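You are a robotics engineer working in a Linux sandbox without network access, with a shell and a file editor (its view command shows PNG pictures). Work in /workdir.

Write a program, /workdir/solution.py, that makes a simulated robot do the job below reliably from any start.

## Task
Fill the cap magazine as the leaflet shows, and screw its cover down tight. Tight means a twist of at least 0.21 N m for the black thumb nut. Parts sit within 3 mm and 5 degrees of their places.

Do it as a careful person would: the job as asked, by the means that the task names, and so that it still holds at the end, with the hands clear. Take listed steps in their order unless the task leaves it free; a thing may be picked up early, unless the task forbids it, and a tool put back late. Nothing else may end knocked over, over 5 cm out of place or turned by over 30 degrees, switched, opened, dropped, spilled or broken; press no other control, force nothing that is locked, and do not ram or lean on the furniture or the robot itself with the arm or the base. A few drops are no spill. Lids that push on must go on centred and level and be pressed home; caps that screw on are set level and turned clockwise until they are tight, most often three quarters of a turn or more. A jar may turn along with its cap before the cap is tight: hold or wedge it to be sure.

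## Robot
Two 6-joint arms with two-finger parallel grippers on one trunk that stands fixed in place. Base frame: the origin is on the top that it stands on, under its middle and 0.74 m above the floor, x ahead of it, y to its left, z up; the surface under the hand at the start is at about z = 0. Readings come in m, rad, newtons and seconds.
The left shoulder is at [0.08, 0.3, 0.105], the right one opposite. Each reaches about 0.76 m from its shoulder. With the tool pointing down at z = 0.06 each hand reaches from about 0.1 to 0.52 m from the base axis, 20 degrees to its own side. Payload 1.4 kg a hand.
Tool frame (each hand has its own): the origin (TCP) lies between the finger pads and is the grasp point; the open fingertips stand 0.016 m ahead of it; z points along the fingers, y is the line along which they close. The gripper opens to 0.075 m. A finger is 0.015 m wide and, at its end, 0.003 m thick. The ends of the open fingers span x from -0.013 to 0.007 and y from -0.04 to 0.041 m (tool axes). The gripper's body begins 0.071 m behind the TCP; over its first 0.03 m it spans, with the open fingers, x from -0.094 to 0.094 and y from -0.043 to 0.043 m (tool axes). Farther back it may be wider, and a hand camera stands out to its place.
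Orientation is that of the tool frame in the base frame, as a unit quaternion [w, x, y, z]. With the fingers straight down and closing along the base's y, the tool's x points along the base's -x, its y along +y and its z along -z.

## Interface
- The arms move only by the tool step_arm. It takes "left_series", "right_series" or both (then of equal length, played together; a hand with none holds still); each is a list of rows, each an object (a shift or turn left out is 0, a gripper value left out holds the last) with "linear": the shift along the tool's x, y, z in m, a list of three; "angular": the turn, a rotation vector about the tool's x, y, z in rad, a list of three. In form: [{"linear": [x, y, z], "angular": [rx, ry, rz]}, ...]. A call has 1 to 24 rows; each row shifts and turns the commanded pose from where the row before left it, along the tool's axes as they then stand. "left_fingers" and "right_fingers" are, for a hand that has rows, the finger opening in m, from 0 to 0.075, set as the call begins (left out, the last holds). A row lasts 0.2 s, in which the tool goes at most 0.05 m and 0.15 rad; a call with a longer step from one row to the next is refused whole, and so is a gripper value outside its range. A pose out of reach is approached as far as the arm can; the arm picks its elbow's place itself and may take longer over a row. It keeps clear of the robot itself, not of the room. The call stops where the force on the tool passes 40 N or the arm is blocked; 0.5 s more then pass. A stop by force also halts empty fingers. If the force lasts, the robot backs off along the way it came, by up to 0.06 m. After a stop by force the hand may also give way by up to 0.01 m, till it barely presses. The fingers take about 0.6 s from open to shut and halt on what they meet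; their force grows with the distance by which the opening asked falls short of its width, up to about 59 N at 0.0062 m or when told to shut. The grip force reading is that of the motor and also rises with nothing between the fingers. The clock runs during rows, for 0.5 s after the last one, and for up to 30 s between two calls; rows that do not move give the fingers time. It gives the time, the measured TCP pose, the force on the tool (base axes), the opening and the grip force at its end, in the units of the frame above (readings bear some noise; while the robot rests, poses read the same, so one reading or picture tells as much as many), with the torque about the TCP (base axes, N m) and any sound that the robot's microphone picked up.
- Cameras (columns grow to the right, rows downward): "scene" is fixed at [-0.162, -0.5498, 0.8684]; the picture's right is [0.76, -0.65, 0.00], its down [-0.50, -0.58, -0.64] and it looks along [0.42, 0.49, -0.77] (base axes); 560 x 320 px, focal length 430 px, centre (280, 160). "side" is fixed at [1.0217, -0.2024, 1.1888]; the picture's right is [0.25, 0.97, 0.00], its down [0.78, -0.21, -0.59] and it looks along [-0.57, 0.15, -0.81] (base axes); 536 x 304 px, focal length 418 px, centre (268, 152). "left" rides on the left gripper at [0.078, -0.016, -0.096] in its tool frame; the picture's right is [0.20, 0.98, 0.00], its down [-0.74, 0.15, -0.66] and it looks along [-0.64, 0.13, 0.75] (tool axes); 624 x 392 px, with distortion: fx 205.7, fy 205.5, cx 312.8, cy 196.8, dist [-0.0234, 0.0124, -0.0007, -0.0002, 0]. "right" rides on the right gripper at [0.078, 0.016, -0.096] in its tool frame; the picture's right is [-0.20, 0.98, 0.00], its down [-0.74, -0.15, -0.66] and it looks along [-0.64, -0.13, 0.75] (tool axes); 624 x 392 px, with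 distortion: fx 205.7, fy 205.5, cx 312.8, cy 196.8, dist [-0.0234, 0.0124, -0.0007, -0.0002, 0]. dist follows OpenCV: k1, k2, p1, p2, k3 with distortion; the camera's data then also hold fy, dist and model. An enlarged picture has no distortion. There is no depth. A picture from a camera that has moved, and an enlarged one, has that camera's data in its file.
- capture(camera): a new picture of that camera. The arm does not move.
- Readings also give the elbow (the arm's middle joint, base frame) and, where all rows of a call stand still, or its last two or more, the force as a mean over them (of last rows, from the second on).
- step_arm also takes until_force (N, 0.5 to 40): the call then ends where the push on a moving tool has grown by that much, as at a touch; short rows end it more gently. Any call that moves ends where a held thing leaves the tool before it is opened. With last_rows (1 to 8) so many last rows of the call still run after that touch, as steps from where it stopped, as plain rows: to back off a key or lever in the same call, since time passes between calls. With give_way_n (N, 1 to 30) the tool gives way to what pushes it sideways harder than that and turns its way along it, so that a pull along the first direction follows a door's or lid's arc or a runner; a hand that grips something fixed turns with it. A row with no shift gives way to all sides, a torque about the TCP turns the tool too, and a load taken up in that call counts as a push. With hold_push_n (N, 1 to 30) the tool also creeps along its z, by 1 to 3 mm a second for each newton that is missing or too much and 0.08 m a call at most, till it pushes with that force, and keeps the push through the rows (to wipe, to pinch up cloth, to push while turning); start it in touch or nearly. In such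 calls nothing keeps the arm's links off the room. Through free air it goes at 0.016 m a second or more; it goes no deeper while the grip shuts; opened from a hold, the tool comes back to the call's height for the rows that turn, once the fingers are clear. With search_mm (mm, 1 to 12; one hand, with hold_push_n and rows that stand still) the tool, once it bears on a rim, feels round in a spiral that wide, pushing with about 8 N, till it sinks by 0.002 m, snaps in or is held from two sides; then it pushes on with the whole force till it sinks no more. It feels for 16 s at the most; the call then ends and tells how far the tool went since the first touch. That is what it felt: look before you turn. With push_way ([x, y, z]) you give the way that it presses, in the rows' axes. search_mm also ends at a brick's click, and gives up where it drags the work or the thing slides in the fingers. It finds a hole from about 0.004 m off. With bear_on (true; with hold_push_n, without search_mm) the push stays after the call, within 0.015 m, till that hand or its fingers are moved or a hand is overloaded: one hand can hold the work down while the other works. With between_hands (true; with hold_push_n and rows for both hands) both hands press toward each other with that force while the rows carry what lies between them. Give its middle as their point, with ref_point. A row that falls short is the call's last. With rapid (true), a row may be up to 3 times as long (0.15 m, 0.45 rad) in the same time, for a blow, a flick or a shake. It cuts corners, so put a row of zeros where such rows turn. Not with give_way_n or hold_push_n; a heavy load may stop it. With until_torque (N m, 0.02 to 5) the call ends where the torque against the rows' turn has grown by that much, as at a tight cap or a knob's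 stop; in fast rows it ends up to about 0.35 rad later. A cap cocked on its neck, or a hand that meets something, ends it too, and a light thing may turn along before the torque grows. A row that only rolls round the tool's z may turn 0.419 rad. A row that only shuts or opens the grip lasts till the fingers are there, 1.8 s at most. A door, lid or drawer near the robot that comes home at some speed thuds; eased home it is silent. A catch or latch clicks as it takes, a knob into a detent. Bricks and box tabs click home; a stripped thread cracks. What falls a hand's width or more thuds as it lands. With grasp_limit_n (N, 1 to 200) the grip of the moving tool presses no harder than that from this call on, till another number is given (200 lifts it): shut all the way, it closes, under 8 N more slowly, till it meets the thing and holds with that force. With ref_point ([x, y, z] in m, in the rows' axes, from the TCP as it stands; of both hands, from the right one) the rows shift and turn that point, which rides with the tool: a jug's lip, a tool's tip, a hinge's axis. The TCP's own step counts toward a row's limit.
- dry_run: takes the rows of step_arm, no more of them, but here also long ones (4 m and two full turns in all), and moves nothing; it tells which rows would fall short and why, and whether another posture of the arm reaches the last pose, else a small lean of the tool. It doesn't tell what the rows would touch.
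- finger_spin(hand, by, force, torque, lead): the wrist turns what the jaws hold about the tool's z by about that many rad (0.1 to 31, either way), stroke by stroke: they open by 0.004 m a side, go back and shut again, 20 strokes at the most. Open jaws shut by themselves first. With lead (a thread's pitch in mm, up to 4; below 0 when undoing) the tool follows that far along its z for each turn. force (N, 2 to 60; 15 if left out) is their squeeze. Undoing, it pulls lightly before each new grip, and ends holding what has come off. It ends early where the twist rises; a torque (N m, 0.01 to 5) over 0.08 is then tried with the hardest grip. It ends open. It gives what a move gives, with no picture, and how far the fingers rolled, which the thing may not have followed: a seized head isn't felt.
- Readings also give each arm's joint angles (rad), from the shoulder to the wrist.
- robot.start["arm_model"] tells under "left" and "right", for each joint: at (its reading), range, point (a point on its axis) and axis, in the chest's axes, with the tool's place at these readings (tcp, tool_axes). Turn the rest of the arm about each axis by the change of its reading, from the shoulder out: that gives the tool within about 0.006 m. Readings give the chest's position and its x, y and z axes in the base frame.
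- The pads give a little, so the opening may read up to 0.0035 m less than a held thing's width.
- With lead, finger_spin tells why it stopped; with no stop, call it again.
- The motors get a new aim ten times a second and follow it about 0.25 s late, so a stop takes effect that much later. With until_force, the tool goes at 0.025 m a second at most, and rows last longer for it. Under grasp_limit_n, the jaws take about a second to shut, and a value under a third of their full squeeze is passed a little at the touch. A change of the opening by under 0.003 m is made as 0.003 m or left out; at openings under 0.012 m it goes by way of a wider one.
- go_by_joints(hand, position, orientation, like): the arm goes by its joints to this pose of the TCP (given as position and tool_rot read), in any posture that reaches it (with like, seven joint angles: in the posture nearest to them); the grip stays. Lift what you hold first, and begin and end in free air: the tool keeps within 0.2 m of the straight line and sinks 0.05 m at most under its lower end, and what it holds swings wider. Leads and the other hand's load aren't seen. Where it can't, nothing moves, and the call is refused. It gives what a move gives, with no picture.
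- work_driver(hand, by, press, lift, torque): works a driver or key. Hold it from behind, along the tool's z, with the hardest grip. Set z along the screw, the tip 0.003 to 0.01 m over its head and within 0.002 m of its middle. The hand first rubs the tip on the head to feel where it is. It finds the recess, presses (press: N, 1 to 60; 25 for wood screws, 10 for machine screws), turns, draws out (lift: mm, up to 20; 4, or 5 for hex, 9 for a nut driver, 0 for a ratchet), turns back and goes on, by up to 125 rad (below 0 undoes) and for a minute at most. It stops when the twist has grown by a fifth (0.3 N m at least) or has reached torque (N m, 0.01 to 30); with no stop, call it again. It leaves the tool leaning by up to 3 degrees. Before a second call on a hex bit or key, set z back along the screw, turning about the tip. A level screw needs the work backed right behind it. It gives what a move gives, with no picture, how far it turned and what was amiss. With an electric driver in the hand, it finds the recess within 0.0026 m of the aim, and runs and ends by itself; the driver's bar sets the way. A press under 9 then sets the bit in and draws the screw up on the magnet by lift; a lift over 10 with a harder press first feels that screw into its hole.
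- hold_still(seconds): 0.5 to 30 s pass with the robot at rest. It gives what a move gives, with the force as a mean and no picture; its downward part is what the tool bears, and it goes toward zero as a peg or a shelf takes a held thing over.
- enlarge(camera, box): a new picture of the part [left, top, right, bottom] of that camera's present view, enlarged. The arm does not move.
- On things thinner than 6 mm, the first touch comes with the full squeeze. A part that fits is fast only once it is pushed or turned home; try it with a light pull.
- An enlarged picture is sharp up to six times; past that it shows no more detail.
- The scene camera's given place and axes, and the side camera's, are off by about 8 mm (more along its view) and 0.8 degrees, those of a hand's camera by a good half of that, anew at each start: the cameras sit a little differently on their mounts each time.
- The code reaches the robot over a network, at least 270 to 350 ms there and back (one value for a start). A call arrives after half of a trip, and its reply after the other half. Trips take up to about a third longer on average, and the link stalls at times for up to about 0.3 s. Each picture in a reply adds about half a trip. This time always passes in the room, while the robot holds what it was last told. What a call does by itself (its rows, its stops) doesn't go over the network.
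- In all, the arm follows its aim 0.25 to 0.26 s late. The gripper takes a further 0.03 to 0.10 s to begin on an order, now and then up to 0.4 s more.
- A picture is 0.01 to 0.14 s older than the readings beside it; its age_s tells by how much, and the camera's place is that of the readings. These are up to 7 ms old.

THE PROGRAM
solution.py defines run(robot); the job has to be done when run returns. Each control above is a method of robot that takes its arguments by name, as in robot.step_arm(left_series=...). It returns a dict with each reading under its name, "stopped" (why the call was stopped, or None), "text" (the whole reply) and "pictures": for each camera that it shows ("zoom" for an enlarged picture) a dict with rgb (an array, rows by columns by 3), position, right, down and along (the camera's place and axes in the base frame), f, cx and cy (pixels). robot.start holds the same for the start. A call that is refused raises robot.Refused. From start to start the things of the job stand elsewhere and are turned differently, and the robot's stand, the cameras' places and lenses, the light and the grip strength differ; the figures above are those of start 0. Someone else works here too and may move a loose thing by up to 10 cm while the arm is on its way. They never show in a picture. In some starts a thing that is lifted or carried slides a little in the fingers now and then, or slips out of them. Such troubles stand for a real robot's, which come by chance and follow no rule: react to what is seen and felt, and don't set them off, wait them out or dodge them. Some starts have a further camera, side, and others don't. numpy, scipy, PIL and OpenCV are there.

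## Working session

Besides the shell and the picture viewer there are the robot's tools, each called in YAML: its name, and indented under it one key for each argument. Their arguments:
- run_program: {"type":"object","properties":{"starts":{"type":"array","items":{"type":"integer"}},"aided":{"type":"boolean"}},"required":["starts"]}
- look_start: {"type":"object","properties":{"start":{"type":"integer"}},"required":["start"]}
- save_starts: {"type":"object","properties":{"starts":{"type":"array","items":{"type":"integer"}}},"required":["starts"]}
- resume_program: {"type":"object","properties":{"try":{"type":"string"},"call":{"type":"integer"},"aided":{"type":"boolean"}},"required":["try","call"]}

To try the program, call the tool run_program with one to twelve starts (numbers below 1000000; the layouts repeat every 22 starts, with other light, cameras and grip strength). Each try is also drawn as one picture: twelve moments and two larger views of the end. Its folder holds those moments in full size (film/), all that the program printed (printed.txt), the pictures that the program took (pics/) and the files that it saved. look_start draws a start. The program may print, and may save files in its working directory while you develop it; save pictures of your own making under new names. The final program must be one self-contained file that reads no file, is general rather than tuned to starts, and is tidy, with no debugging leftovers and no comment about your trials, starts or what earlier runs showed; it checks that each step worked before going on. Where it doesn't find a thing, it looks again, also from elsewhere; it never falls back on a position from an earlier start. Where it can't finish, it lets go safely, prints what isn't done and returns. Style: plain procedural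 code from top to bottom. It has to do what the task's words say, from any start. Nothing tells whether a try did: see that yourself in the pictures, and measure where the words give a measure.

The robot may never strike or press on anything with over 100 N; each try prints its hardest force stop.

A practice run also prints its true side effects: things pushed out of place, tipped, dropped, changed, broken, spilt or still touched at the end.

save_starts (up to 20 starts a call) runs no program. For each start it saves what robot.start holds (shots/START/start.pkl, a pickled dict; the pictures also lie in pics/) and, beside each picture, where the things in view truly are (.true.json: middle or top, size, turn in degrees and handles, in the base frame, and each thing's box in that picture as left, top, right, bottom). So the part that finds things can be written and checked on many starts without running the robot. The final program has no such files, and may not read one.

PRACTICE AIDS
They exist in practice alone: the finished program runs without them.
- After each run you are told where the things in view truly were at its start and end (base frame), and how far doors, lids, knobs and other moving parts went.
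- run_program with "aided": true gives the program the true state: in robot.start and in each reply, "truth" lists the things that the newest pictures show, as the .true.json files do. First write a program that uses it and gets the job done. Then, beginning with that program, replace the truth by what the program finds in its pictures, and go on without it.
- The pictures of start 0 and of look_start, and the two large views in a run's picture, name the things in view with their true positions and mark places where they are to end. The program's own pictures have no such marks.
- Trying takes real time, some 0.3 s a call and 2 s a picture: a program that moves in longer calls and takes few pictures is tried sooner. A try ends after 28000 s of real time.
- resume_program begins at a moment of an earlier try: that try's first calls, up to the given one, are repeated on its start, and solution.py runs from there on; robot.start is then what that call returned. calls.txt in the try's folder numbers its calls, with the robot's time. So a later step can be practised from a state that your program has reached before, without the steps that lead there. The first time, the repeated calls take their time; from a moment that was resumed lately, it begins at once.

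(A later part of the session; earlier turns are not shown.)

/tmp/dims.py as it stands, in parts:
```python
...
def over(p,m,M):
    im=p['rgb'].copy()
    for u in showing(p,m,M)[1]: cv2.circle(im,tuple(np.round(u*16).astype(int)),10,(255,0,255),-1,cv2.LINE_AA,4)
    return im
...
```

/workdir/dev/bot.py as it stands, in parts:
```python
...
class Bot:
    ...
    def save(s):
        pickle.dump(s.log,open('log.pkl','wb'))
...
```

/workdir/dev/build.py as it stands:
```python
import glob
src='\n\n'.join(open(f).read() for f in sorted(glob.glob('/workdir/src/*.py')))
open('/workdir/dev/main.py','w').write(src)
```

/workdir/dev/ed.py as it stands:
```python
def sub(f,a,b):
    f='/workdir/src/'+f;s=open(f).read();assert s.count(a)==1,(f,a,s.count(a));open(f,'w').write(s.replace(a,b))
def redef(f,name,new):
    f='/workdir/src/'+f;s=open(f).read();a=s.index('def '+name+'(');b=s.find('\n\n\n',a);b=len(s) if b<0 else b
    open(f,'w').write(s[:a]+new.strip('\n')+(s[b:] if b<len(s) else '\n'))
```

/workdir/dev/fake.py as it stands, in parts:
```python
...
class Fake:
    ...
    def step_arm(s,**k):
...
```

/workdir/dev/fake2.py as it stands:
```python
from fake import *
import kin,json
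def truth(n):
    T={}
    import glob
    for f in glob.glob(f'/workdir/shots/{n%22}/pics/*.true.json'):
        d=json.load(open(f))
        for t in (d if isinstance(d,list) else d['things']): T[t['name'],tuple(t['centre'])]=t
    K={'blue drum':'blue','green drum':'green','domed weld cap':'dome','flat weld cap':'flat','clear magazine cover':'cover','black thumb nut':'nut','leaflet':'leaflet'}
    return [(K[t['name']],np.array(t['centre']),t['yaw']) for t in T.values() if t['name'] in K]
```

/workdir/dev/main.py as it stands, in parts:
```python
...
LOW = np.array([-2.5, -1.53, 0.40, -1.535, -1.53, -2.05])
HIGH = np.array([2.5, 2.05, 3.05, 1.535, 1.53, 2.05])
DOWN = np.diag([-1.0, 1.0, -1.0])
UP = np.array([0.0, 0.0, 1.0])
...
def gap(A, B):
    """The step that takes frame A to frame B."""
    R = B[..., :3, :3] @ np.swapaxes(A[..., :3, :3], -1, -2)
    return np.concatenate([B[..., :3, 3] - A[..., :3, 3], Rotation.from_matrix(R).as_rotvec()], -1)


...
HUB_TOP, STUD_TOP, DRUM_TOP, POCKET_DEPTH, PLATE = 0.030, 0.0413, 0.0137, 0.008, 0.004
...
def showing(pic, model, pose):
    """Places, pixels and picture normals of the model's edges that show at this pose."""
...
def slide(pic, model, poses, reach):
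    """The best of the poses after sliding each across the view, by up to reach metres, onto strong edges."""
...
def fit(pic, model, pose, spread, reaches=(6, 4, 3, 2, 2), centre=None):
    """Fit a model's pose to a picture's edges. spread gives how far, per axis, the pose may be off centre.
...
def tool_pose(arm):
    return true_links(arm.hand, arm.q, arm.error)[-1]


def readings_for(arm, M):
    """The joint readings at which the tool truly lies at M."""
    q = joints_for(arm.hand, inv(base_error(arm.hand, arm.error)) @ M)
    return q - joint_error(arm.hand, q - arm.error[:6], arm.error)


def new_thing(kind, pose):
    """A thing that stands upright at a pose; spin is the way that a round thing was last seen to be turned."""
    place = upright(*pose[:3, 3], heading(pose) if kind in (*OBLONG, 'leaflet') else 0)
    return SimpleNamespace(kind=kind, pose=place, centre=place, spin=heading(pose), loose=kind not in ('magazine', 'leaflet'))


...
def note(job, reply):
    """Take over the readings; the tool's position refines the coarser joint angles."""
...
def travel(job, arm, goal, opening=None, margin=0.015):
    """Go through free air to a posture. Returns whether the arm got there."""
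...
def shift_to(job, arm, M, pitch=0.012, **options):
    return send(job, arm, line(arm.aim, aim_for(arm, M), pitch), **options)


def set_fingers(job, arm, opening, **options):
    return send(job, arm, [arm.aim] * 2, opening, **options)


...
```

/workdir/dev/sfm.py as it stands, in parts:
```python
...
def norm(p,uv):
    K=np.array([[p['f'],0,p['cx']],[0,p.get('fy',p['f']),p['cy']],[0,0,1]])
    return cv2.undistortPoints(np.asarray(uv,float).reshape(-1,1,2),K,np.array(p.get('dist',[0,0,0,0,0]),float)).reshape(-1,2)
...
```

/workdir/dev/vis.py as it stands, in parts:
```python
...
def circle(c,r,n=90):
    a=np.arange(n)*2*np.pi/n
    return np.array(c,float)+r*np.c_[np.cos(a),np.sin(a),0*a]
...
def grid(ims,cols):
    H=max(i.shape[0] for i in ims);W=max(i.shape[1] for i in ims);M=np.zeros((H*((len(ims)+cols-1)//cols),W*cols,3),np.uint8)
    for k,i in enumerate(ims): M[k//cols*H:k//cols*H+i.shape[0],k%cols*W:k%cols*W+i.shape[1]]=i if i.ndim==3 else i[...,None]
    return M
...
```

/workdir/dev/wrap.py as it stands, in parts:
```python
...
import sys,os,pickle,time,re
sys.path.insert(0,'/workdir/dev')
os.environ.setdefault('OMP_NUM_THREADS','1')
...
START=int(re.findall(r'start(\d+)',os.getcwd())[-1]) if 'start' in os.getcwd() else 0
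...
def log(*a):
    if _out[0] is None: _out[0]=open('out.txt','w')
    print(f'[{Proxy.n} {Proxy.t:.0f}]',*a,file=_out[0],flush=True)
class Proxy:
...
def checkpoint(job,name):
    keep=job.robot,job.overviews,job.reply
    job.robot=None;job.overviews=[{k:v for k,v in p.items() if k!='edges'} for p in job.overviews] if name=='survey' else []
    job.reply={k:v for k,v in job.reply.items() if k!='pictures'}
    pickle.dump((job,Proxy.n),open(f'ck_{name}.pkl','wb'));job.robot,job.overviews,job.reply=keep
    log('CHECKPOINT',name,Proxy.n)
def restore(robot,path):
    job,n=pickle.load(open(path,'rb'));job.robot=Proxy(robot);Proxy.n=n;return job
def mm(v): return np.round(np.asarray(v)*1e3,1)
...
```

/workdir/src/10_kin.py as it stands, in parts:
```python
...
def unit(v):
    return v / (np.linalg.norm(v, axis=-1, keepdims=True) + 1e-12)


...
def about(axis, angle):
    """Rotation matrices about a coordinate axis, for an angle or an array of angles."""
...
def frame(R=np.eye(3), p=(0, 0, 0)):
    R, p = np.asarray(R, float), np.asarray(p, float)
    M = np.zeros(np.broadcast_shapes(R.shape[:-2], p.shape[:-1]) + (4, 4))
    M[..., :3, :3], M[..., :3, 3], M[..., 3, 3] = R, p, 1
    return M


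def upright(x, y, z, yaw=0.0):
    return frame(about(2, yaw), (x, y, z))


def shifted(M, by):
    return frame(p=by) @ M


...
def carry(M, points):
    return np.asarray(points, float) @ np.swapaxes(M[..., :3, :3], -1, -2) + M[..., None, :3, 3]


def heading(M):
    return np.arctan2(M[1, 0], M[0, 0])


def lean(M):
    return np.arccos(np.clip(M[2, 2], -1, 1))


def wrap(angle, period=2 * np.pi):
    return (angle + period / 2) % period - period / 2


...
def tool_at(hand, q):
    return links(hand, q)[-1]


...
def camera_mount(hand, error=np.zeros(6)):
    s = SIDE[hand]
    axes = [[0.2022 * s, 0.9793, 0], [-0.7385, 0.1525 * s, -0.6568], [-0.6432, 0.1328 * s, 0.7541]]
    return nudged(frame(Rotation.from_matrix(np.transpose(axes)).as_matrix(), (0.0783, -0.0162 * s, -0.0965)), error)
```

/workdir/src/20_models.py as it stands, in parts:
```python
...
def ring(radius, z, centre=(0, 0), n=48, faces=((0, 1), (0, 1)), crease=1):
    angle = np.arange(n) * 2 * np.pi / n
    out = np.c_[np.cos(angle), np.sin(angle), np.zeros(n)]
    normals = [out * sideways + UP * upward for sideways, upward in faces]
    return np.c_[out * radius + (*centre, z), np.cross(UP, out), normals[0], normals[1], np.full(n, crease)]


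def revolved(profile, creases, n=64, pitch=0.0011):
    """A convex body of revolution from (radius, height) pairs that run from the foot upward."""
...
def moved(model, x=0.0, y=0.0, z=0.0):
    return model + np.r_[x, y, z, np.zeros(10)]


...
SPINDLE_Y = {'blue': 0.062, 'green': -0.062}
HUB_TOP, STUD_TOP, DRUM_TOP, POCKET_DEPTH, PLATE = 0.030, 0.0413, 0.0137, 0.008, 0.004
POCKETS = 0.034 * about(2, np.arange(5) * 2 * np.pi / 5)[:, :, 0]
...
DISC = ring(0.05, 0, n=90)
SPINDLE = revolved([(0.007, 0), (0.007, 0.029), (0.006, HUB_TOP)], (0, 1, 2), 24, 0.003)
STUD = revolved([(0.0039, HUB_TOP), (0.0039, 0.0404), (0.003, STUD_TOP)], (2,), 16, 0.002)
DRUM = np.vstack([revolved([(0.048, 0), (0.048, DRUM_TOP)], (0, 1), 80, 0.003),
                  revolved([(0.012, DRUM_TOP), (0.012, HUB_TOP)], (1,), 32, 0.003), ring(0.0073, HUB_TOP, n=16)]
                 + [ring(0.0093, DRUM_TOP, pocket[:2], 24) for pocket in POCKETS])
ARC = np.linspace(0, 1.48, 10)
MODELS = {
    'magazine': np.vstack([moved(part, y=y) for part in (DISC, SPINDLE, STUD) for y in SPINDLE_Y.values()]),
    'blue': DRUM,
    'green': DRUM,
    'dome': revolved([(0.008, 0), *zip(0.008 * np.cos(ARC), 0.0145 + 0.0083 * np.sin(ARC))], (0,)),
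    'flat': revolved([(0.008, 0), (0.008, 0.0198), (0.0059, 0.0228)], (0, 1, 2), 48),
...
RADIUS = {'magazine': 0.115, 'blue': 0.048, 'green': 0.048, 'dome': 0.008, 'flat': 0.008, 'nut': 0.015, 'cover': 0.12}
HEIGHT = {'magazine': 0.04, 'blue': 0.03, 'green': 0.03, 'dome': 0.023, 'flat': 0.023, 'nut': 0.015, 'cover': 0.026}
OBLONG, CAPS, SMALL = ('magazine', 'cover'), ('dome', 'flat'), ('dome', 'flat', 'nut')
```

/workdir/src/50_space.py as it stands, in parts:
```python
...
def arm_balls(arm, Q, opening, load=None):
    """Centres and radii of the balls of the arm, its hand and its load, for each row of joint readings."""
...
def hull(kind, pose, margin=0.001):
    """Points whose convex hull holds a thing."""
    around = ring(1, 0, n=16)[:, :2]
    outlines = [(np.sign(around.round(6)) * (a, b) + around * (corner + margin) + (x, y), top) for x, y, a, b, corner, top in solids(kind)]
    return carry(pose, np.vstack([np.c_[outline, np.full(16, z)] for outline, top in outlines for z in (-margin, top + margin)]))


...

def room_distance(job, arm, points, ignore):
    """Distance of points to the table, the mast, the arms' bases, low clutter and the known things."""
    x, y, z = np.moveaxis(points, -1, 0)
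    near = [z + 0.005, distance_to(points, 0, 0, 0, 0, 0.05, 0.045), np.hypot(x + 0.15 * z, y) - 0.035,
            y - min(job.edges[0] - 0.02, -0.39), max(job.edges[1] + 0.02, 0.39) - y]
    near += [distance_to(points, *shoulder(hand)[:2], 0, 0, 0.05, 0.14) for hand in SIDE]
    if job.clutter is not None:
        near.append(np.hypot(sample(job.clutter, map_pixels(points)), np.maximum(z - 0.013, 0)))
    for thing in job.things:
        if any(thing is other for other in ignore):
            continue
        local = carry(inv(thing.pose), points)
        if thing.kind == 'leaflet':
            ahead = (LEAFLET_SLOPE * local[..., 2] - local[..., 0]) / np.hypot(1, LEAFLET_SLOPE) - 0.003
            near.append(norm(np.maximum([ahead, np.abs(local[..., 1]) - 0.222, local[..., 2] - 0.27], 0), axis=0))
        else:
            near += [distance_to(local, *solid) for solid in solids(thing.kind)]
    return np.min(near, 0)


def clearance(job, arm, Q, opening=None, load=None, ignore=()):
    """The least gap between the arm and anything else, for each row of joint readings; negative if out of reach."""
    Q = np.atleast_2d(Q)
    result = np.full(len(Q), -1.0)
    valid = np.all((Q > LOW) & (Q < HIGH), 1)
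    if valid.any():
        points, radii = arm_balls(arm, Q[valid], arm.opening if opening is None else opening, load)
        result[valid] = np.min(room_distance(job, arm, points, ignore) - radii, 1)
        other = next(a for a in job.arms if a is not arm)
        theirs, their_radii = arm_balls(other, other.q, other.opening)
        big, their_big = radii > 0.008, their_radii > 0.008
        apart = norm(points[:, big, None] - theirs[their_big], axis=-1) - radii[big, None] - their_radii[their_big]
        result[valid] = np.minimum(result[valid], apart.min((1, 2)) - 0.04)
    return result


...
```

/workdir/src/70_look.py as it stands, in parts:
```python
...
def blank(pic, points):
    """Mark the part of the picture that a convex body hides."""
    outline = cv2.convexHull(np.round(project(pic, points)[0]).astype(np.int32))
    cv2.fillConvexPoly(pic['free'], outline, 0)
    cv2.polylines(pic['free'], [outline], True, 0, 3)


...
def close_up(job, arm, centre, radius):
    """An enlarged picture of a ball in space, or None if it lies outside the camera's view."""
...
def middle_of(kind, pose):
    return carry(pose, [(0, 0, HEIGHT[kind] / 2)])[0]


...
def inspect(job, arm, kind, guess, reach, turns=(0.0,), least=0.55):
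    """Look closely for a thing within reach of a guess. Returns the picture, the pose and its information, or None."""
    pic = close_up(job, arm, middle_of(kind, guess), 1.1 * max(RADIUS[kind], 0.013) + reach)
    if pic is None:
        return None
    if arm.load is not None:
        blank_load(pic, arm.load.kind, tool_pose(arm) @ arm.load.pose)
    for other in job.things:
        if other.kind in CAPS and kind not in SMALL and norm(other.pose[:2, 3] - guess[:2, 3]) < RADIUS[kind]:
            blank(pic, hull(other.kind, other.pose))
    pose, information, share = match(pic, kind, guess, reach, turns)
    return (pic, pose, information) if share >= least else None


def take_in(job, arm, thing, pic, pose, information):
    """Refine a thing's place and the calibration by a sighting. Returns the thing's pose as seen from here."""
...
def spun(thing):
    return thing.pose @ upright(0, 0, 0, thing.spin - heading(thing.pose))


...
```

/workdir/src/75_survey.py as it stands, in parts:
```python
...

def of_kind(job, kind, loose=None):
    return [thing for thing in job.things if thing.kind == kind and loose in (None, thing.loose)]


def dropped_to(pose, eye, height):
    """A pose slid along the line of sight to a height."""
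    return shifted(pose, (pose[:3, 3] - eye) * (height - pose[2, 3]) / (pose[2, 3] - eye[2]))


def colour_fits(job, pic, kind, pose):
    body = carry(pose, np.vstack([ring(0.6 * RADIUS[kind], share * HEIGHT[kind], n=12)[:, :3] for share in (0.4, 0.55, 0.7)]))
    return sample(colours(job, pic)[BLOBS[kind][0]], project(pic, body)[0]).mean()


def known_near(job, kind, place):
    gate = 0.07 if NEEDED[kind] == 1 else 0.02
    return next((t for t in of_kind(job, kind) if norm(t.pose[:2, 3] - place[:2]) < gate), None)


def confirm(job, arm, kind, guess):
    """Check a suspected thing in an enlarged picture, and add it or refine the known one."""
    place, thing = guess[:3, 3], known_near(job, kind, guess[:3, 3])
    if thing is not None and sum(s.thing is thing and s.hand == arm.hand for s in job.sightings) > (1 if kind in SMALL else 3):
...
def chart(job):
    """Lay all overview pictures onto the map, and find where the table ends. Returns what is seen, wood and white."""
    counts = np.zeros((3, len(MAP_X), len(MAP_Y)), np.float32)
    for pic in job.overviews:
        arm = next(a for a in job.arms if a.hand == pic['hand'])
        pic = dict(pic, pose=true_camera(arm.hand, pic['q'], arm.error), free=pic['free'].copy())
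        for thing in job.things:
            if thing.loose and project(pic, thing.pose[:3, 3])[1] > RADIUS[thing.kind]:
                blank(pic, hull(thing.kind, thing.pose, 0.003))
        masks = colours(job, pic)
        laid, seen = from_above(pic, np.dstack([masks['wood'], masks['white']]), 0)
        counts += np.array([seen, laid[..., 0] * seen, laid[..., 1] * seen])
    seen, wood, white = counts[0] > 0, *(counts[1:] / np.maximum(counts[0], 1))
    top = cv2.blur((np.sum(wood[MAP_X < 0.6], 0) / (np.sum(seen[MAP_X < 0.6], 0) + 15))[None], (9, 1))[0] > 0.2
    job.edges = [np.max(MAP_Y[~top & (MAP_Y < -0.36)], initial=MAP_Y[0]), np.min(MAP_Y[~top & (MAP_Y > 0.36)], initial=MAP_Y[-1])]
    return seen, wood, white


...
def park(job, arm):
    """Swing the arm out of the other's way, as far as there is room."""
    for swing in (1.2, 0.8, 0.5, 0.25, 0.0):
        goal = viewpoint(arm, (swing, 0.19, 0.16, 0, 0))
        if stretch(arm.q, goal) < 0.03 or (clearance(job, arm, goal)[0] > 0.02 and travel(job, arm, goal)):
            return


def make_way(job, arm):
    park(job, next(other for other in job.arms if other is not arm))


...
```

resume_program:
  try: "011_start0"
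  call: 249

```text
start 0: the program ran to its end; ended at 222 s after 7 calls; force stops 0; side effects: none; picture: runs/012_start0/film.png
truly, at the start (base frame, m): blue drum middle [0.191, 0.221, 0.015], turned 70.0 degrees; domed weld cap middle [0.518, 0.323, 0.011], turned 180.0 degrees; domed weld cap middle [0.525, 0.225, 0.011], turned -154.0 degrees; domed weld cap middle [0.198, 0.128, 0.011], turned 166.0 degrees; domed weld cap middle [0.361, 0.38, 0.011], turned -142.0 degrees; domed weld cap middle [0.528, 0.076, 0.011], turned -11.0 degrees; green drum middle [0.135, -0.068, 0.015], turned -99.0 degrees; flat weld cap middle [0.286, -0.199, 0.011], turned 97.0 degrees; flat weld cap middle [0.377, -0.412, 0.011], turned -137.0 degrees; flat weld cap middle [0.524, -0.354, 0.011], turned 76.0 degrees; flat weld cap middle [0.149, -0.183, 0.011], turned -4.0 degrees; clear magazine cover middle [0.443, 0.005, 0.013], turned -89.0 degrees; black thumb nut middle [0.237, -0.383, 0.008], turned 175.0 degrees; black thumb nut middle [0.291, -0.269, 0.008], turned 102.0 degrees; leaflet middle [0.654, -0.025, 0.133], turned -90.0 degrees
truly, at the end (base frame, m): blue drum middle [0.191, 0.221, 0.015], turned 70.0 degrees; domed weld cap middle [0.518, 0.323, 0.011], turned 180.0 degrees; domed weld cap middle [0.525, 0.225, 0.011], turned -154.0 degrees; domed weld cap middle [0.198, 0.128, 0.011], turned 166.0 degrees; domed weld cap middle [0.361, 0.38, 0.011], turned -142.0 degrees; domed weld cap middle [0.528, 0.076, 0.011], turned -11.0 degrees; green drum middle [0.135, -0.068, 0.015], turned -99.0 degrees; flat weld cap middle [0.286, -0.199, 0.011], turned 97.0 degrees; flat weld cap middle [0.377, -0.412, 0.011], turned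 -137.0 degrees; flat weld cap middle [0.524, -0.354, 0.011], turned 76.0 degrees; flat weld cap middle [0.168, -0.224, 0.011], turned -5.0 degrees; flat weld cap middle [0.149, -0.183, 0.011], turned -4.0 degrees; clear magazine cover middle [0.443, 0.005, 0.013], turned -89.0 degrees; black thumb nut middle [0.237, -0.383, 0.008], turned 175.0 degrees; black thumb nut middle [0.291, -0.269, 0.008], turned 102.0 degrees; leaflet middle [0.654, -0.025, 0.133], turned -90.0 degrees
```

View /tmp/m.png

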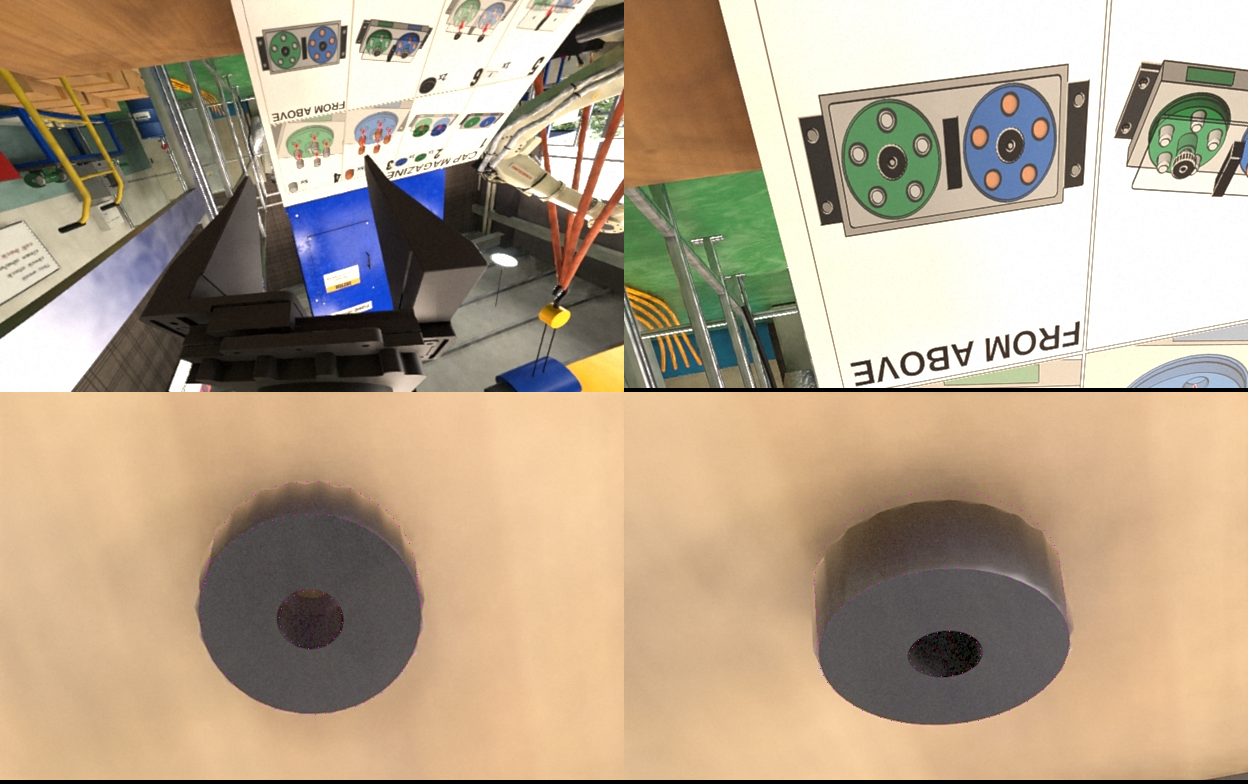

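```bash
cd /workdir && cat runs/012_start0/out.txt; ls runs/012_start0 runs/012_start0/pics | head -30
```

```text
[249 0] 1.2 [ 0.161 -0.147  2.236 -0.099  0.076 -0.028] 0.09718687843893009
[254 219] [ 0.304 -0.264  0.   ] [ 0.304 -0.264 -0.   ]
[256 222] [ 0.302 -0.263  0.001] [ 0.304 -0.264 -0.   ]
runs/012_start0:
calls.txt
film
film.png
out.txt
pics
printed.txt
solution.py

runs/012_start0/pics:
280_zoom.json
280_zoom.png
282_right.json
282_right.png
283_zoom.json
283_zoom.png
285_zoom.json
285_zoom.png
288_zoom.json
288_zoom.png
```

```bash
cd /workdir && cat > /tmp/e.py <<'EOF'
import sys;sys.path.insert(0,'/workdir/dev')
from ed import *
sub('50_space.py',"""        other = next(a for a in job.arms if a is not arm)
        theirs, their_radii = arm_balls(other, other.q, other.opening)
        big, their_big = radii > 0.008, their_radii > 0.008
        apart = norm(points[:, big, None] - theirs[their_big], axis=-1) - radii[big, None] - their_radii[their_big]
        result[valid] = np.minimum(result[valid], apart.min((1, 2)) - 0.04)
""","""        for other in without(job.arms, arm, *ignore):
            theirs, their_radii = arm_balls(other, other.q, other.opening)
            big, their_big = radii > 0.008, their_radii > 0.008
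            apart = norm(points[:, big, None] - theirs[their_big], axis=-1) - radii[big, None] - their_radii[their_big]
            result[valid] = np.minimum(result[valid], apart.min((1, 2)) - 0.04)
""")
sub('50_space.py',"""    for thing in job.things:
        if any(thing is other for other in ignore):
            continue
""","""    for thing in without(job.things, *ignore):
""")
sub('50_space.py',"def room_distance(","""def without(items, *left_out):
    return [item for item in items if not any(item is other for other in left_out)]


def room_distance(""")
sub('75_survey.py',"park(job, next(other for other in job.arms if other is not arm))","park(job, without(job.arms, arm)[0])")
sub('20_models.py',"""DRUM = np.vstack([revolved([(0.048, 0), (0.048, DRUM_TOP)], (0, 1), 80, 0.003),
                  revolved([(0.012, DRUM_TOP), (0.012, HUB_TOP)], (1,), 32, 0.003), ring(0.0073, HUB_TOP, n=16)]
                 + [ring(0.0093, DRUM_TOP, pocket[:2], 24) for pocket in POCKETS])
""","""DRUM_BODY = np.vstack([revolved([(0.048, 0), (0.048, DRUM_TOP)], (0, 1), 80, 0.003),
                       revolved([(0.012, DRUM_TOP), (0.012, HUB_TOP)], (1,), 32, 0.003), ring(0.0073, HUB_TOP, n=16)])
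DRUM = np.vstack([DRUM_BODY] + [ring(0.0093, DRUM_TOP, pocket[:2], 24) for pocket in POCKETS])
""")
sub('20_models.py',"""    'magazine': np.vstack([moved(part, y=y) for part in (DISC, SPINDLE, STUD) for y in SPINDLE_Y.values()]),
""","")
sub('20_models.py',"OBLONG, CAPS","LEAST_SHARE = {'magazine': 0.55, 'blue': 0.55, 'green': 0.55, 'dome': 0.55, 'flat': 0.58, 'nut': 0.43, 'cover': 0.55}\nOBLONG, CAPS")
sub('75_survey.py',"""def of_kind(job, kind, loose=None):
    return [thing for thing in job.things if thing.kind == kind and loose in (None, thing.loose)]


""","")
redef('70_look.py','match','''
def of_kind(job, kind, loose=None):
    return [thing for thing in job.things if thing.kind == kind and loose in (None, thing.loose)]


def model_of(job, kind):
    """The magazine looks different as its drums go on."""
    if kind != 'magazine':
        return MODELS[kind]
    return np.vstack([moved(part, y=y) for drum, y in SPINDLE_Y.items()
                      for part in ((DRUM_BODY, STUD) if of_kind(job, drum, False) else (DISC, SPINDLE, STUD))])


def match(pic, model, pose, reach, turns):
    """Search a picture, within reach of a pose, for a thing that stands upright, and fit its model."""
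    ray = unit(pose[:3, 3] - pic['pose'][:3, 3])
    depths = np.arange(-int(reach / 0.006), int(reach / 0.006) + 1) * 0.006
    if len(turns) > 1:
        pose = slide(pic, model, [pose @ upright(0, 0, 0, a) for a in turns], reach)
    pose = slide(pic, model, [shifted(pose, ray * d) for d in depths], reach)
    return fit(pic, model, pose, [0.02, 0.02, reach / 2, 3 * reach, 3 * reach, 0.2], (8, 6, 4, 3, 2, 2))
''')
redef('70_look.py','inspect','''
def inspect(job, arm, kind, guess, reach, turns=(0.0,), focus=None):
    """Look closely for a thing within reach of a guess. Returns the picture, the pose and its information, or None."""
    centre, radius = focus or (middle_of(kind, guess), 1.1 * max(RADIUS[kind], 0.013))
    pic = close_up(job, arm, centre, radius + reach)
    if pic is None:
        return None
    if arm.load is not None:
        blank_thing(pic, arm.load.kind, tool_pose(arm) @ arm.load.pose)
    for other in job.things:
        if kind not in SMALL and other.kind in SMALL and norm(other.pose[:2, 3] - guess[:2, 3]) < RADIUS[kind]:
            blank_thing(pic, other.kind, other.pose)
    pose, information, share = match(pic, model_of(job, kind), guess, reach, turns)
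    return (pic, pose, information) if share >= LEAST_SHARE[kind] else None
''')
redef('70_look.py','blank_load','''
def blank_thing(pic, kind, pose):
    """The clear cover hides things only with its handle."""
    points = hull(kind, pose)
    blank(pic, points[32:] if kind == 'cover' else points)


def sight_load(job, arm):
    """Find how the load sits in the fingers. Returns False if it isn't there as it was taken."""
    load = arm.load
    pic = close_up(job, arm, middle_of(load.kind, tool_pose(arm) @ load.pose), 1.1 * max(RADIUS[load.kind], 0.013) + 0.004)
    pic['pose'] = camera_mount(arm.hand, arm.error[6:12])
    model, spread = MODELS[load.kind], [0.001, 0.0005, 0.0015, 0.015, 0.05, 0.02 if load.kind == 'cover' else 0.1]
    pose, _, share = max((fit(pic, model, start, spread, (8, 6, 4, 3, 2, 2), load.pose)
                          for start in (load.pose, slide(pic, model, [load.pose], 0.006))), key=lambda result: result[2])
    if share > LEAST_SHARE[load.kind] - 0.15:
        load.pose = pose
    return share > LEAST_SHARE[load.kind] - 0.15
''')
EOF
python3 /tmp/e.py && cat > src/80_handle.py <<'EOF'
# ---------------------------------------------------------------- choosing grips

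# Height of the fingertips above a thing's foot when it is gripped, and its width there.
GRIPS = {'blue': (0.018, 0.024), 'green': (0.018, 0.024), 'dome': (0.0095, 0.016), 'flat': (0.011, 0.016),
         'nut': (0.006, 0.0286), 'cover': (0.009, 0.015)}
TILTS = np.radians([0, 8, -8, 16, -16, 23, 29])
YAWS = np.arange(36) * np.pi / 18
HOVER = 0.035
TAKING, LEAVING = 0.016, 0.008


def grip_of(kind, tilt):
    """The tool's pose in the frame of the thing that it holds."""
    return frame(about(1, -tilt) @ DOWN, (0, 0, GRIPS[kind][0] + 0.006 * np.sin(abs(tilt)))) @ frame(p=(0, 0, -0.0155))


def spins(pose, yaws):
    return pose @ frame(about(2, yaws))


def comfort(job, arm, tools, rise, opening, ignore):
    """How well, up to 1, the arm can come down by rise to each tool pose; below 0 where it can't."""
    Q = readings_for(arm, np.array([tools, shifted(tools, rise * UP)]))
    spare = np.nan_to_num(np.minimum(Q - LOW, HIGH - Q).min((0, 2)), nan=-1.0)
    score = np.minimum(spare - 0.05, 0.4) / 0.4
    able = score > 0
    if able.any():
        room = clearance(job, arm, Q[:, able].reshape(-1, 6), opening, None, [*ignore, *job.arms]).reshape(2, -1).min(0)
        score[able] = np.minimum(score[able], (room - 0.001) / 0.005) * (1 - 0.1 * np.sum(Q[0, able, 4:] ** 2, 1))
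    return score


def best_plan(job, thing, goals, rise, arms):
    """The best way to take a thing to one of the goals with one grip, or None."""
    kind, width = thing.kind, GRIPS[thing.kind][1]
    best = SimpleNamespace(score=0.0, arm=None)
    for tilt, arm in product(TILTS, arms):
        worth, grip = 1 - 0.9 * abs(tilt), grip_of(kind, tilt)
        if worth < best.score:
            break
        yaws = YAWS[::18] if kind == 'cover' else YAWS
        grips = spins(np.eye(4), yaws) @ grip
        taking = comfort(job, arm, spun(thing) @ grips, HOVER, width + TAKING, [thing])
        grips, taking = grips[taking > 0], taking[taking > 0]
        for goal in goals if len(grips) else []:
            if kind in SMALL:
                grips, taking = grips[[taking.argmax()]], taking[[taking.argmax()]]
                ends = spins(goal, YAWS)
            else:
                ends = goal[None]
            leaving = comfort(job, arm, ends @ grips, rise, width + LEAVING, [thing])
            scores = np.where(leaving > 0, worth * np.sqrt(np.abs(taking * leaving)), 0)
            k = scores.argmax()
            if scores[k] > best.score:
                best = SimpleNamespace(score=scores[k], arm=arm, grip=grips[k % len(grips)], goal=ends[k % len(ends)], rise=rise)
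    return best if best.arm is not None else None


# ---------------------------------------------------------------- picking and placing

def hover_at(job, arm, tool, rise, opening=None):
    return travel(job, arm, readings_for(arm, shifted(tool, rise * UP)), opening)


def settle(job, arm, M, tolerance=0.0008):
    """Go to a pose, and correct what the soft joints leave over."""
    for _ in range(4):
        if not shift_to(job, arm, M):
            return False
        if norm(gap(tool_pose(arm), M)[:3]) < tolerance:
            break
    return True


def forget(job, thing):
    job.things = without(job.things, thing)


def pick(job, thing, plan):
    """Take a thing up as planned. Returns whether the hand holds it."""
    arm, kind, width = plan.arm, thing.kind, GRIPS[thing.kind][1]
    make_way(job, arm)
    if not hover_at(job, arm, spun(thing) @ plan.grip, HOVER, width + TAKING):
        return False
    planned = pose = spun(thing)
    for reach, rise in ((0.012, 0.02), (0.005, 0.0)):
        found = inspect(job, arm, kind, pose, reach, np.arange(-2, 3) * 0.05 if kind not in SMALL else (0.0,))
        if found is None:
            forget(job, thing)
            return False
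        pose = take_in(job, arm, thing, *found)
        if kind != 'cover':
            plan.grip = spins(np.eye(4), heading(planned) - heading(pose)) @ plan.grip
            planned = pose
        settle(job, arm, shifted(pose @ plan.grip, rise * UP), 0.001)
    set_fingers(job, arm, 0.0)
    held = inv(tool_pose(arm)) @ pose
    held[1, 3] = 0
    arm.load = SimpleNamespace(kind=kind, pose=held)
    forget(job, thing)
    shift_to(job, arm, shifted(tool_pose(arm), HOVER * UP))
    return abs(arm.opening - width) < 0.004 and sight_load(job, arm)


def press(job, arm, force, **options):
    """Push straight down with a steady force."""
    way = (-arm.aim[2, :3]).tolist()
    note(job, job.robot.step_arm(**{arm.hand + '_series': [{'linear': [0, 0, 0]}] * 6}, hold_push_n=force, push_way=way, **options))
    arm.aim = tool_at(arm.hand, arm.q)
EOF
python3 dev/build.py && cat > /tmp/t.py <<'EOF'
import sys;sys.path.insert(0,'/workdir/dev')
from wrap import *
for s in (0,3,8,10):
    job,n=pickle.load(open(f'runs/011_start{s}/ck_survey.pkl','rb'));mag=of_kind(job,'magazine')[0].pose
    print('start',s)
    for t in job.things:
        t0=time.time()
        if t.kind in SPINDLE_Y: goals=spins(mag@upright(0,SPINDLE_Y[t.kind],0,np.pi),np.arange(5)*2*np.pi/5);rise=.06
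        elif t.kind in CAPS: goals=[mag@upright(0,SPINDLE_Y['blue' if t.kind=='dome' else 'green'],0,np.pi)@upright(*p[:2],.006) for p in POCKETS];rise=.035
        elif t.kind=='cover': goals=spins(mag@upright(0,0,.03),[0,np.pi]);rise=.035
        elif t.kind=='nut': goals=[mag@upright(0,y,.034) for y in SPINDLE_Y.values()];rise=.035
        else: continue
        p=best_plan(job,t,goals,rise,job.arms)
        print('  ',t.kind,t.pose[:2,3],None if p is None else (p.arm.hand,round(p.score,2),round(np.degrees(np.pi-lean(p.grip)))),round(time.time()-t0,1))
EOF
export OMP_NUM_THREADS=1; timeout 300 python3 /tmp/t.py
```

```text
start 0
   green [ 0.145 -0.065] ('right', np.float64(0.71), 16) 0.1
   blue [0.197 0.226] ('left', np.float64(0.7), 16) 0.1
   cover [0.45  0.014] ('left', np.float64(0.56), 23) 0.0
   dome [0.54  0.083] ('left', np.float64(0.64), 23) 0.0
   dome [0.534 0.234] ('left', np.float64(0.74), 16) 0.1
   dome [0.206 0.132] ('left', np.float64(0.82), 8) 0.1
   dome [0.368 0.389] ('left', np.float64(0.82), 8) 0.1
   dome [0.526 0.335] ('left', np.float64(0.75), 16) 0.1
   flat [ 0.18  -0.222] ('right', np.float64(0.75), 8) 0.1
   flat [ 0.299 -0.194] ('right', np.float64(0.78), 8) 0.1
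   flat [ 0.161 -0.18 ] ('right', np.float64(0.77), 8) 0.1
   nut [ 0.304 -0.264] ('right', np.float64(0.73), 16) 0.1
   nut [ 0.251 -0.378] ('right', np.float64(0.73), 16) 0.1
   flat [ 0.391 -0.407] ('right', np.float64(0.78), 8) 0.1
   flat [ 0.538 -0.347] ('right', np.float64(0.71), 16) 0.1
start 3
   blue [ 0.225 -0.029] ('right', np.float64(0.82), 8) 0.1
   green [ 0.109 -0.443] ('right', np.float64(0.81), 8) 0.1
   cover [ 0.408 -0.328] ('right', np.float64(0.83), 8) 0.0
   dome [0.428 0.07 ] ('right', np.float64(0.64), 23) 0.1
   dome [0.553 0.02 ] ('left', np.float64(0.34), 29) 0.0
   dome [ 0.487 -0.037] ('right', np.float64(0.68), 16) 0.1
   dome [ 0.096 -0.152] ('right', np.float64(0.93), 0) 0.0
   dome [ 0.485 -0.154] ('right', np.float64(0.77), 8) 0.1
   nut [ 0.261 -0.495] ('right', np.float64(0.83), 8) 0.0
   flat [ 0.118 -0.641] ('right', np.float64(0.9), 0) 0.0
   flat [ 0.233 -0.611] ('right', np.float64(0.88), 0) 0.0
   flat [ 0.301 -0.613] ('right', np.float64(0.87), 8) 0.1
   flat [ 0.4   -0.684] ('right', np.float64(0.64), 23) 0.1
   nut [ 0.234 -0.733] ('right', np.float64(0.75), 16) 0.1
   flat [ 0.068 -0.681] ('right', np.float64(0.87), 8) 0.1
start 8
   blue [0.585 0.393] ('left', np.float64(0.59), 23) 0.0
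   cover [0.468 0.083] ('left', np.float64(0.71), 16) 0.0
   green [ 0.181 -0.091] ('left', np.float64(0.75), 16) 0.1
   dome [0.236 0.28 ] ('left', np.float64(0.87), 8) 0.1
   dome [0.444 0.238] ('left', np.float64(0.87), 8) 0.1
   dome [0.497 0.264] ('left', np.float64(0.77), 8) 0.1
   dome [0.132 0.197] ('left', np.float64(0.84), 8) 0.1
   flat [ 0.064 -0.098] ('left', np.float64(0.85), 8) 0.1
   nut [ 0.51 -0.1 ] ('right', np.float64(0.64), 23) 0.0
   nut [0.202 0.028] ('left', np.float64(0.78), 8) 0.1
   dome [0.332 0.463] ('left', np.float64(0.87), 8) 0.1
   flat [ 0.322 -0.12 ] ('right', np.float64(0.75), 16) 0.2
   flat [ 0.299 -0.257] ('right', np.float64(0.75), 16) 0.1
   flat [ 0.292 -0.215] ('right', np.float64(0.75), 16) 0.1
   flat [ 0.539 -0.195] ('right', np.float64(0.66), 16) 0.1
start 10
   cover [0.372 0.053] ('left', np.float64(0.62), 16) 0.0
   green [ 0.188 -0.221] ('right', np.float64(0.73), 16) 0.1
   blue [0.009 0.128] ('left', np.float64(0.75), 16) 0.1
   dome [0.428 0.222] ('left', np.float64(0.86), 8) 0.1
   dome [0.142 0.1  ] ('left', np.float64(0.86), 8) 0.1
   flat [ 0.098 -0.005] ('right', np.float64(0.87), 8) 0.1
   flat [-0.007 -0.181] ('right', np.float64(0.86), 8) 0.1
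   dome [0.457 0.282] ('left', np.float64(0.84), 8) 0.1
   dome [0.542 0.281] ('left', np.float64(0.4), 29) 0.0
   dome [0.532 0.327] ('left', np.float64(0.75), 16) 0.1
   flat [ 0.443 -0.296] ('right', np.float64(0.87), 8) 0.1
   nut [ 0.477 -0.251] ('right', np.float64(0.75), 8) 0.0
   flat [ 0.201 -0.314] ('right', np.float64(0.86), 8) 0.1
   flat [ 0.268 -0.346] ('right', np.float64(0.87), 8) 0.1
   nut [ 0.148 -0.102] ('right', np.float64(0.76), 8) 0.1
```

```bash
cd /workdir && cat >> src/80_handle.py <<'EOF'


# How far above its seat a thing first meets what it goes onto, and the height from which the seat is looked at.
ENTRY = {'blue': STUD_TOP, 'green': STUD_TOP, 'dome': POCKET_DEPTH, 'flat': POCKET_DEPTH,
         'cover': STUD_TOP - HUB_TOP, 'nut': STUD_TOP - HUB_TOP - PLATE}
DRUM_FOR = {'dome': 'blue', 'flat': 'green'}


def load_pose(arm):
    return tool_pose(arm) @ arm.load.pose


def sight_holder(job, arm, holder, near, reach):
    """Look at the magazine or at a drum on it, around a point. Returns its pose as seen from here, or None."""
    turns = np.arange(-3, 4) * 0.08 if holder.kind in SPINDLE_Y else (0.0,)
    found = inspect(job, arm, holder.kind, spun(holder), reach, turns, near)
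    return found and take_in(job, arm, holder, *found)


def line_up(job, arm, holder, seat, rise):
    """Bring the load over its seat, which is given in the holder's frame. Returns the seat's pose, or None."""
    kind, goal = arm.load.kind, spun(holder) @ seat
    if not hover_at(job, arm, goal @ inv(arm.load.pose), rise):
        return None
    for reach in (0.01, 0.004):
        near = None if kind in (*CAPS, 'cover') else (carry(holder.pose, [(*seat[:2, 3], 0.02)])[0], 0.052)
        pose = sight_holder(job, arm, holder, near, reach)
        if not sight_load(job, arm) or (pose is None and reach > 0.005):
            return None
        goal = goal if pose is None else pose @ seat
        settle(job, arm, shifted(goal, (ENTRY[kind] + 0.004) * UP) @ inv(arm.load.pose))
    return goal
EOF
python3 dev/build.py
cat >> dev/wrap.py <<'EOF'
IMS=[]
def tag(im,text,size=(400,250)):
    h,w=im.shape[:2];k=min(size[0]/w,size[1]/h);im=cv2.resize(im,None,fx=k,fy=k,interpolation=cv2.INTER_AREA)
    cv2.putText(im,text,(2,12),0,.45,(255,255,0),1);return im
def over(pic,model,pose,text):
    im=pic['rgb'].copy();im[pic['free']<.5]=(im[pic['free']<.5]*.8+(0,0,40)).astype(np.uint8)
    for u,v in showing(pic,model,pose)[1]: cv2.circle(im,(int(round(u)),int(round(v))),1,(255,0,255),-1)
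    IMS.append(tag(im,f'{Proxy.n} {text}'))
def trace(fits=True,moves=True):
    def wrapf(name,after):
        f=getattr(main,name)
        def g(*a,**k):
            r=f(*a,**k);after(r,*a,**k);return r
        setattr(main,name,g);globals()[name]=g
    last={}
    wrapf('close_up',lambda r,*a,**k:last.update(pic=r))
    def m(r,pic,model,pose,reach,turns):
        log(f'  match share {r[2]:.2f} d',mm(gap(pose,r[0])))
        if fits: over(pic,model,r[0],f'{r[2]:.2f}')
    wrapf('match',m)
    wrapf('fit',lambda r,*a,**k:last.update(share=max(r[2],0)))
    def l(r,job,arm):
        P=arm.load.pose;log(f"  load {arm.load.kind} ok={r} share {last['share']:.2f} p",mm(P[:3,3]),'up',P[:3,2],'open',mm(arm.opening))
        if fits: over(last['pic'],MODELS[arm.load.kind],P,f"load {last['share']:.2f}")
    wrapf('sight_load',l)
    if moves:
        wrapf('shift_to',lambda r,job,arm,M,*a,**k:log('    shift',r,mm(gap(tool_pose(arm),M)),'F',job.reply[arm.hand+'_force']))
    wrapf('press',lambda r,job,arm,*a,**k:log('  press',a,k,job.reply['text'].split('\n')[0][:400],'F',job.reply[arm.hand+'_force']))
    wrapf('best_plan',lambda p,job,t,*a:log('plan',t.kind,t.pose[:2,3],None if p is None else (p.arm.hand,round(float(p.score),2),round(np.degrees(np.pi-lean(p.grip))))))
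    wrapf('travel',lambda r,job,arm,*a,**k:r or log('  travel FAILED',arm.hand,a))
    wrapf('pick',lambda r,job,t,p:log('pick',t.kind,r,'open',mm(p.arm.opening)))
def dump(cols=4,f='/tmp/m.png'):
    if IMS: vis.save(vis.grid(IMS[-20:],cols),f);pickle.dump(IMS,open('ims.pkl','wb'))
EOF
cat > solution.py <<'EOF'
import sys;sys.path.insert(0,'/workdir/dev')
import wrap;wrap.trace()
from wrap import *
def run(robot):
  job=restore(robot,f'/workdir/runs/011_start{START}/ck_survey.pkl')
  try:
    mag=of_kind(job,'magazine')[0]
    for kind in ('blue','green'):
        t=of_kind(job,kind)[0]
        goals=spins(mag.pose@upright(0,SPINDLE_Y[kind],0,np.pi),np.arange(5)*2*np.pi/5)
        plan=best_plan(job,t,goals,.06,job.arms);arm=plan.arm;seat=inv(mag.pose)@plan.goal
        if not pick(job,t,plan): return
        goal=line_up(job,arm,mag,seat,plan.rise);log('lined',mm(gap(goal,load_pose(arm))))
        settle(job,arm,shifted(goal,(HUB_TOP+.003)*UP)@inv(arm.load.pose));log('above spindle',mm(gap(goal,load_pose(arm))))
        press(job,arm,8,search_mm=4);log(job.reply['text']);log('after',mm(gap(goal,load_pose(arm))))
        sight_load(job,arm)
        set_fingers(job,arm,.032);arm.load=None
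        shift_to(job,arm,shifted(tool_pose(arm),.04*UP))
        d=new_thing(kind,goal);d.loose=False
        f=inspect(job,arm,kind,goal,.006);log('seen',f and mm(gap(goal,f[1])))
        if f: job.things.append(d);take_in(job,arm,d,*f)
    checkpoint(job,'drums')
  finally: dump()
EOF
```

```text
(no output)
```

resume_program:
  try: "011_start0"
  call: 249

```text
start 0: the program ran to its end; ended at 329 s after 62 calls; force stops 0; side effects: none; picture: runs/013_start0/film.png
truly, at the start (base frame, m): blue drum middle [0.191, 0.221, 0.015], turned 70.0 degrees; domed weld cap middle [0.518, 0.323, 0.011], turned 180.0 degrees; domed weld cap middle [0.525, 0.225, 0.011], turned -154.0 degrees; domed weld cap middle [0.198, 0.128, 0.011], turned 166.0 degrees; domed weld cap middle [0.361, 0.38, 0.011], turned -142.0 degrees; domed weld cap middle [0.528, 0.076, 0.011], turned -11.0 degrees; green drum middle [0.135, -0.068, 0.015], turned -99.0 degrees; flat weld cap middle [0.286, -0.199, 0.011], turned 97.0 degrees; flat weld cap middle [0.377, -0.412, 0.011], turned -137.0 degrees; flat weld cap middle [0.524, -0.354, 0.011], turned 76.0 degrees; flat weld cap middle [0.149, -0.183, 0.011], turned -4.0 degrees; clear magazine cover middle [0.443, 0.005, 0.013], turned -89.0 degrees; black thumb nut middle [0.237, -0.383, 0.008], turned 175.0 degrees; black thumb nut middle [0.291, -0.269, 0.008], turned 102.0 degrees; leaflet middle [0.654, -0.025, 0.133], turned -90.0 degrees
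truly, at the end (base frame, m): blue drum middle [0.3, 0.062, 0.045], turned 55.0 degrees; domed weld cap middle [0.518, 0.323, 0.011], turned 180.0 degrees; domed weld cap middle [0.525, 0.225, 0.011], turned -154.0 degrees; domed weld cap middle [0.198, 0.128, 0.011], turned 166.0 degrees; domed weld cap middle [0.361, 0.38, 0.011], turned -142.0 degrees; domed weld cap middle [0.528, 0.076, 0.011], turned -11.0 degrees; green drum middle [0.3, -0.062, 0.045], turned -160.0 degrees; flat weld cap middle [0.286, -0.199, 0.011], turned 97.0 degrees; flat weld cap middle [0.377, -0.412, 0.011], turned -137.0 degrees; flat weld cap middle [0.524, -0.354, 0.011], turned 76.0 degrees; flat weld cap middle [0.149, -0.183, 0.011], turned -4.0 degrees; clear magazine cover middle [0.443, 0.005, 0.013], turned -89.0 degrees; black thumb nut middle [0.237, -0.383, 0.008], turned 175.0 degrees; black thumb nut middle [0.291, -0.269, 0.008], turned 102.0 degrees; leaflet middle [0.654, -0.025, 0.133], turned -90.0 degrees
```

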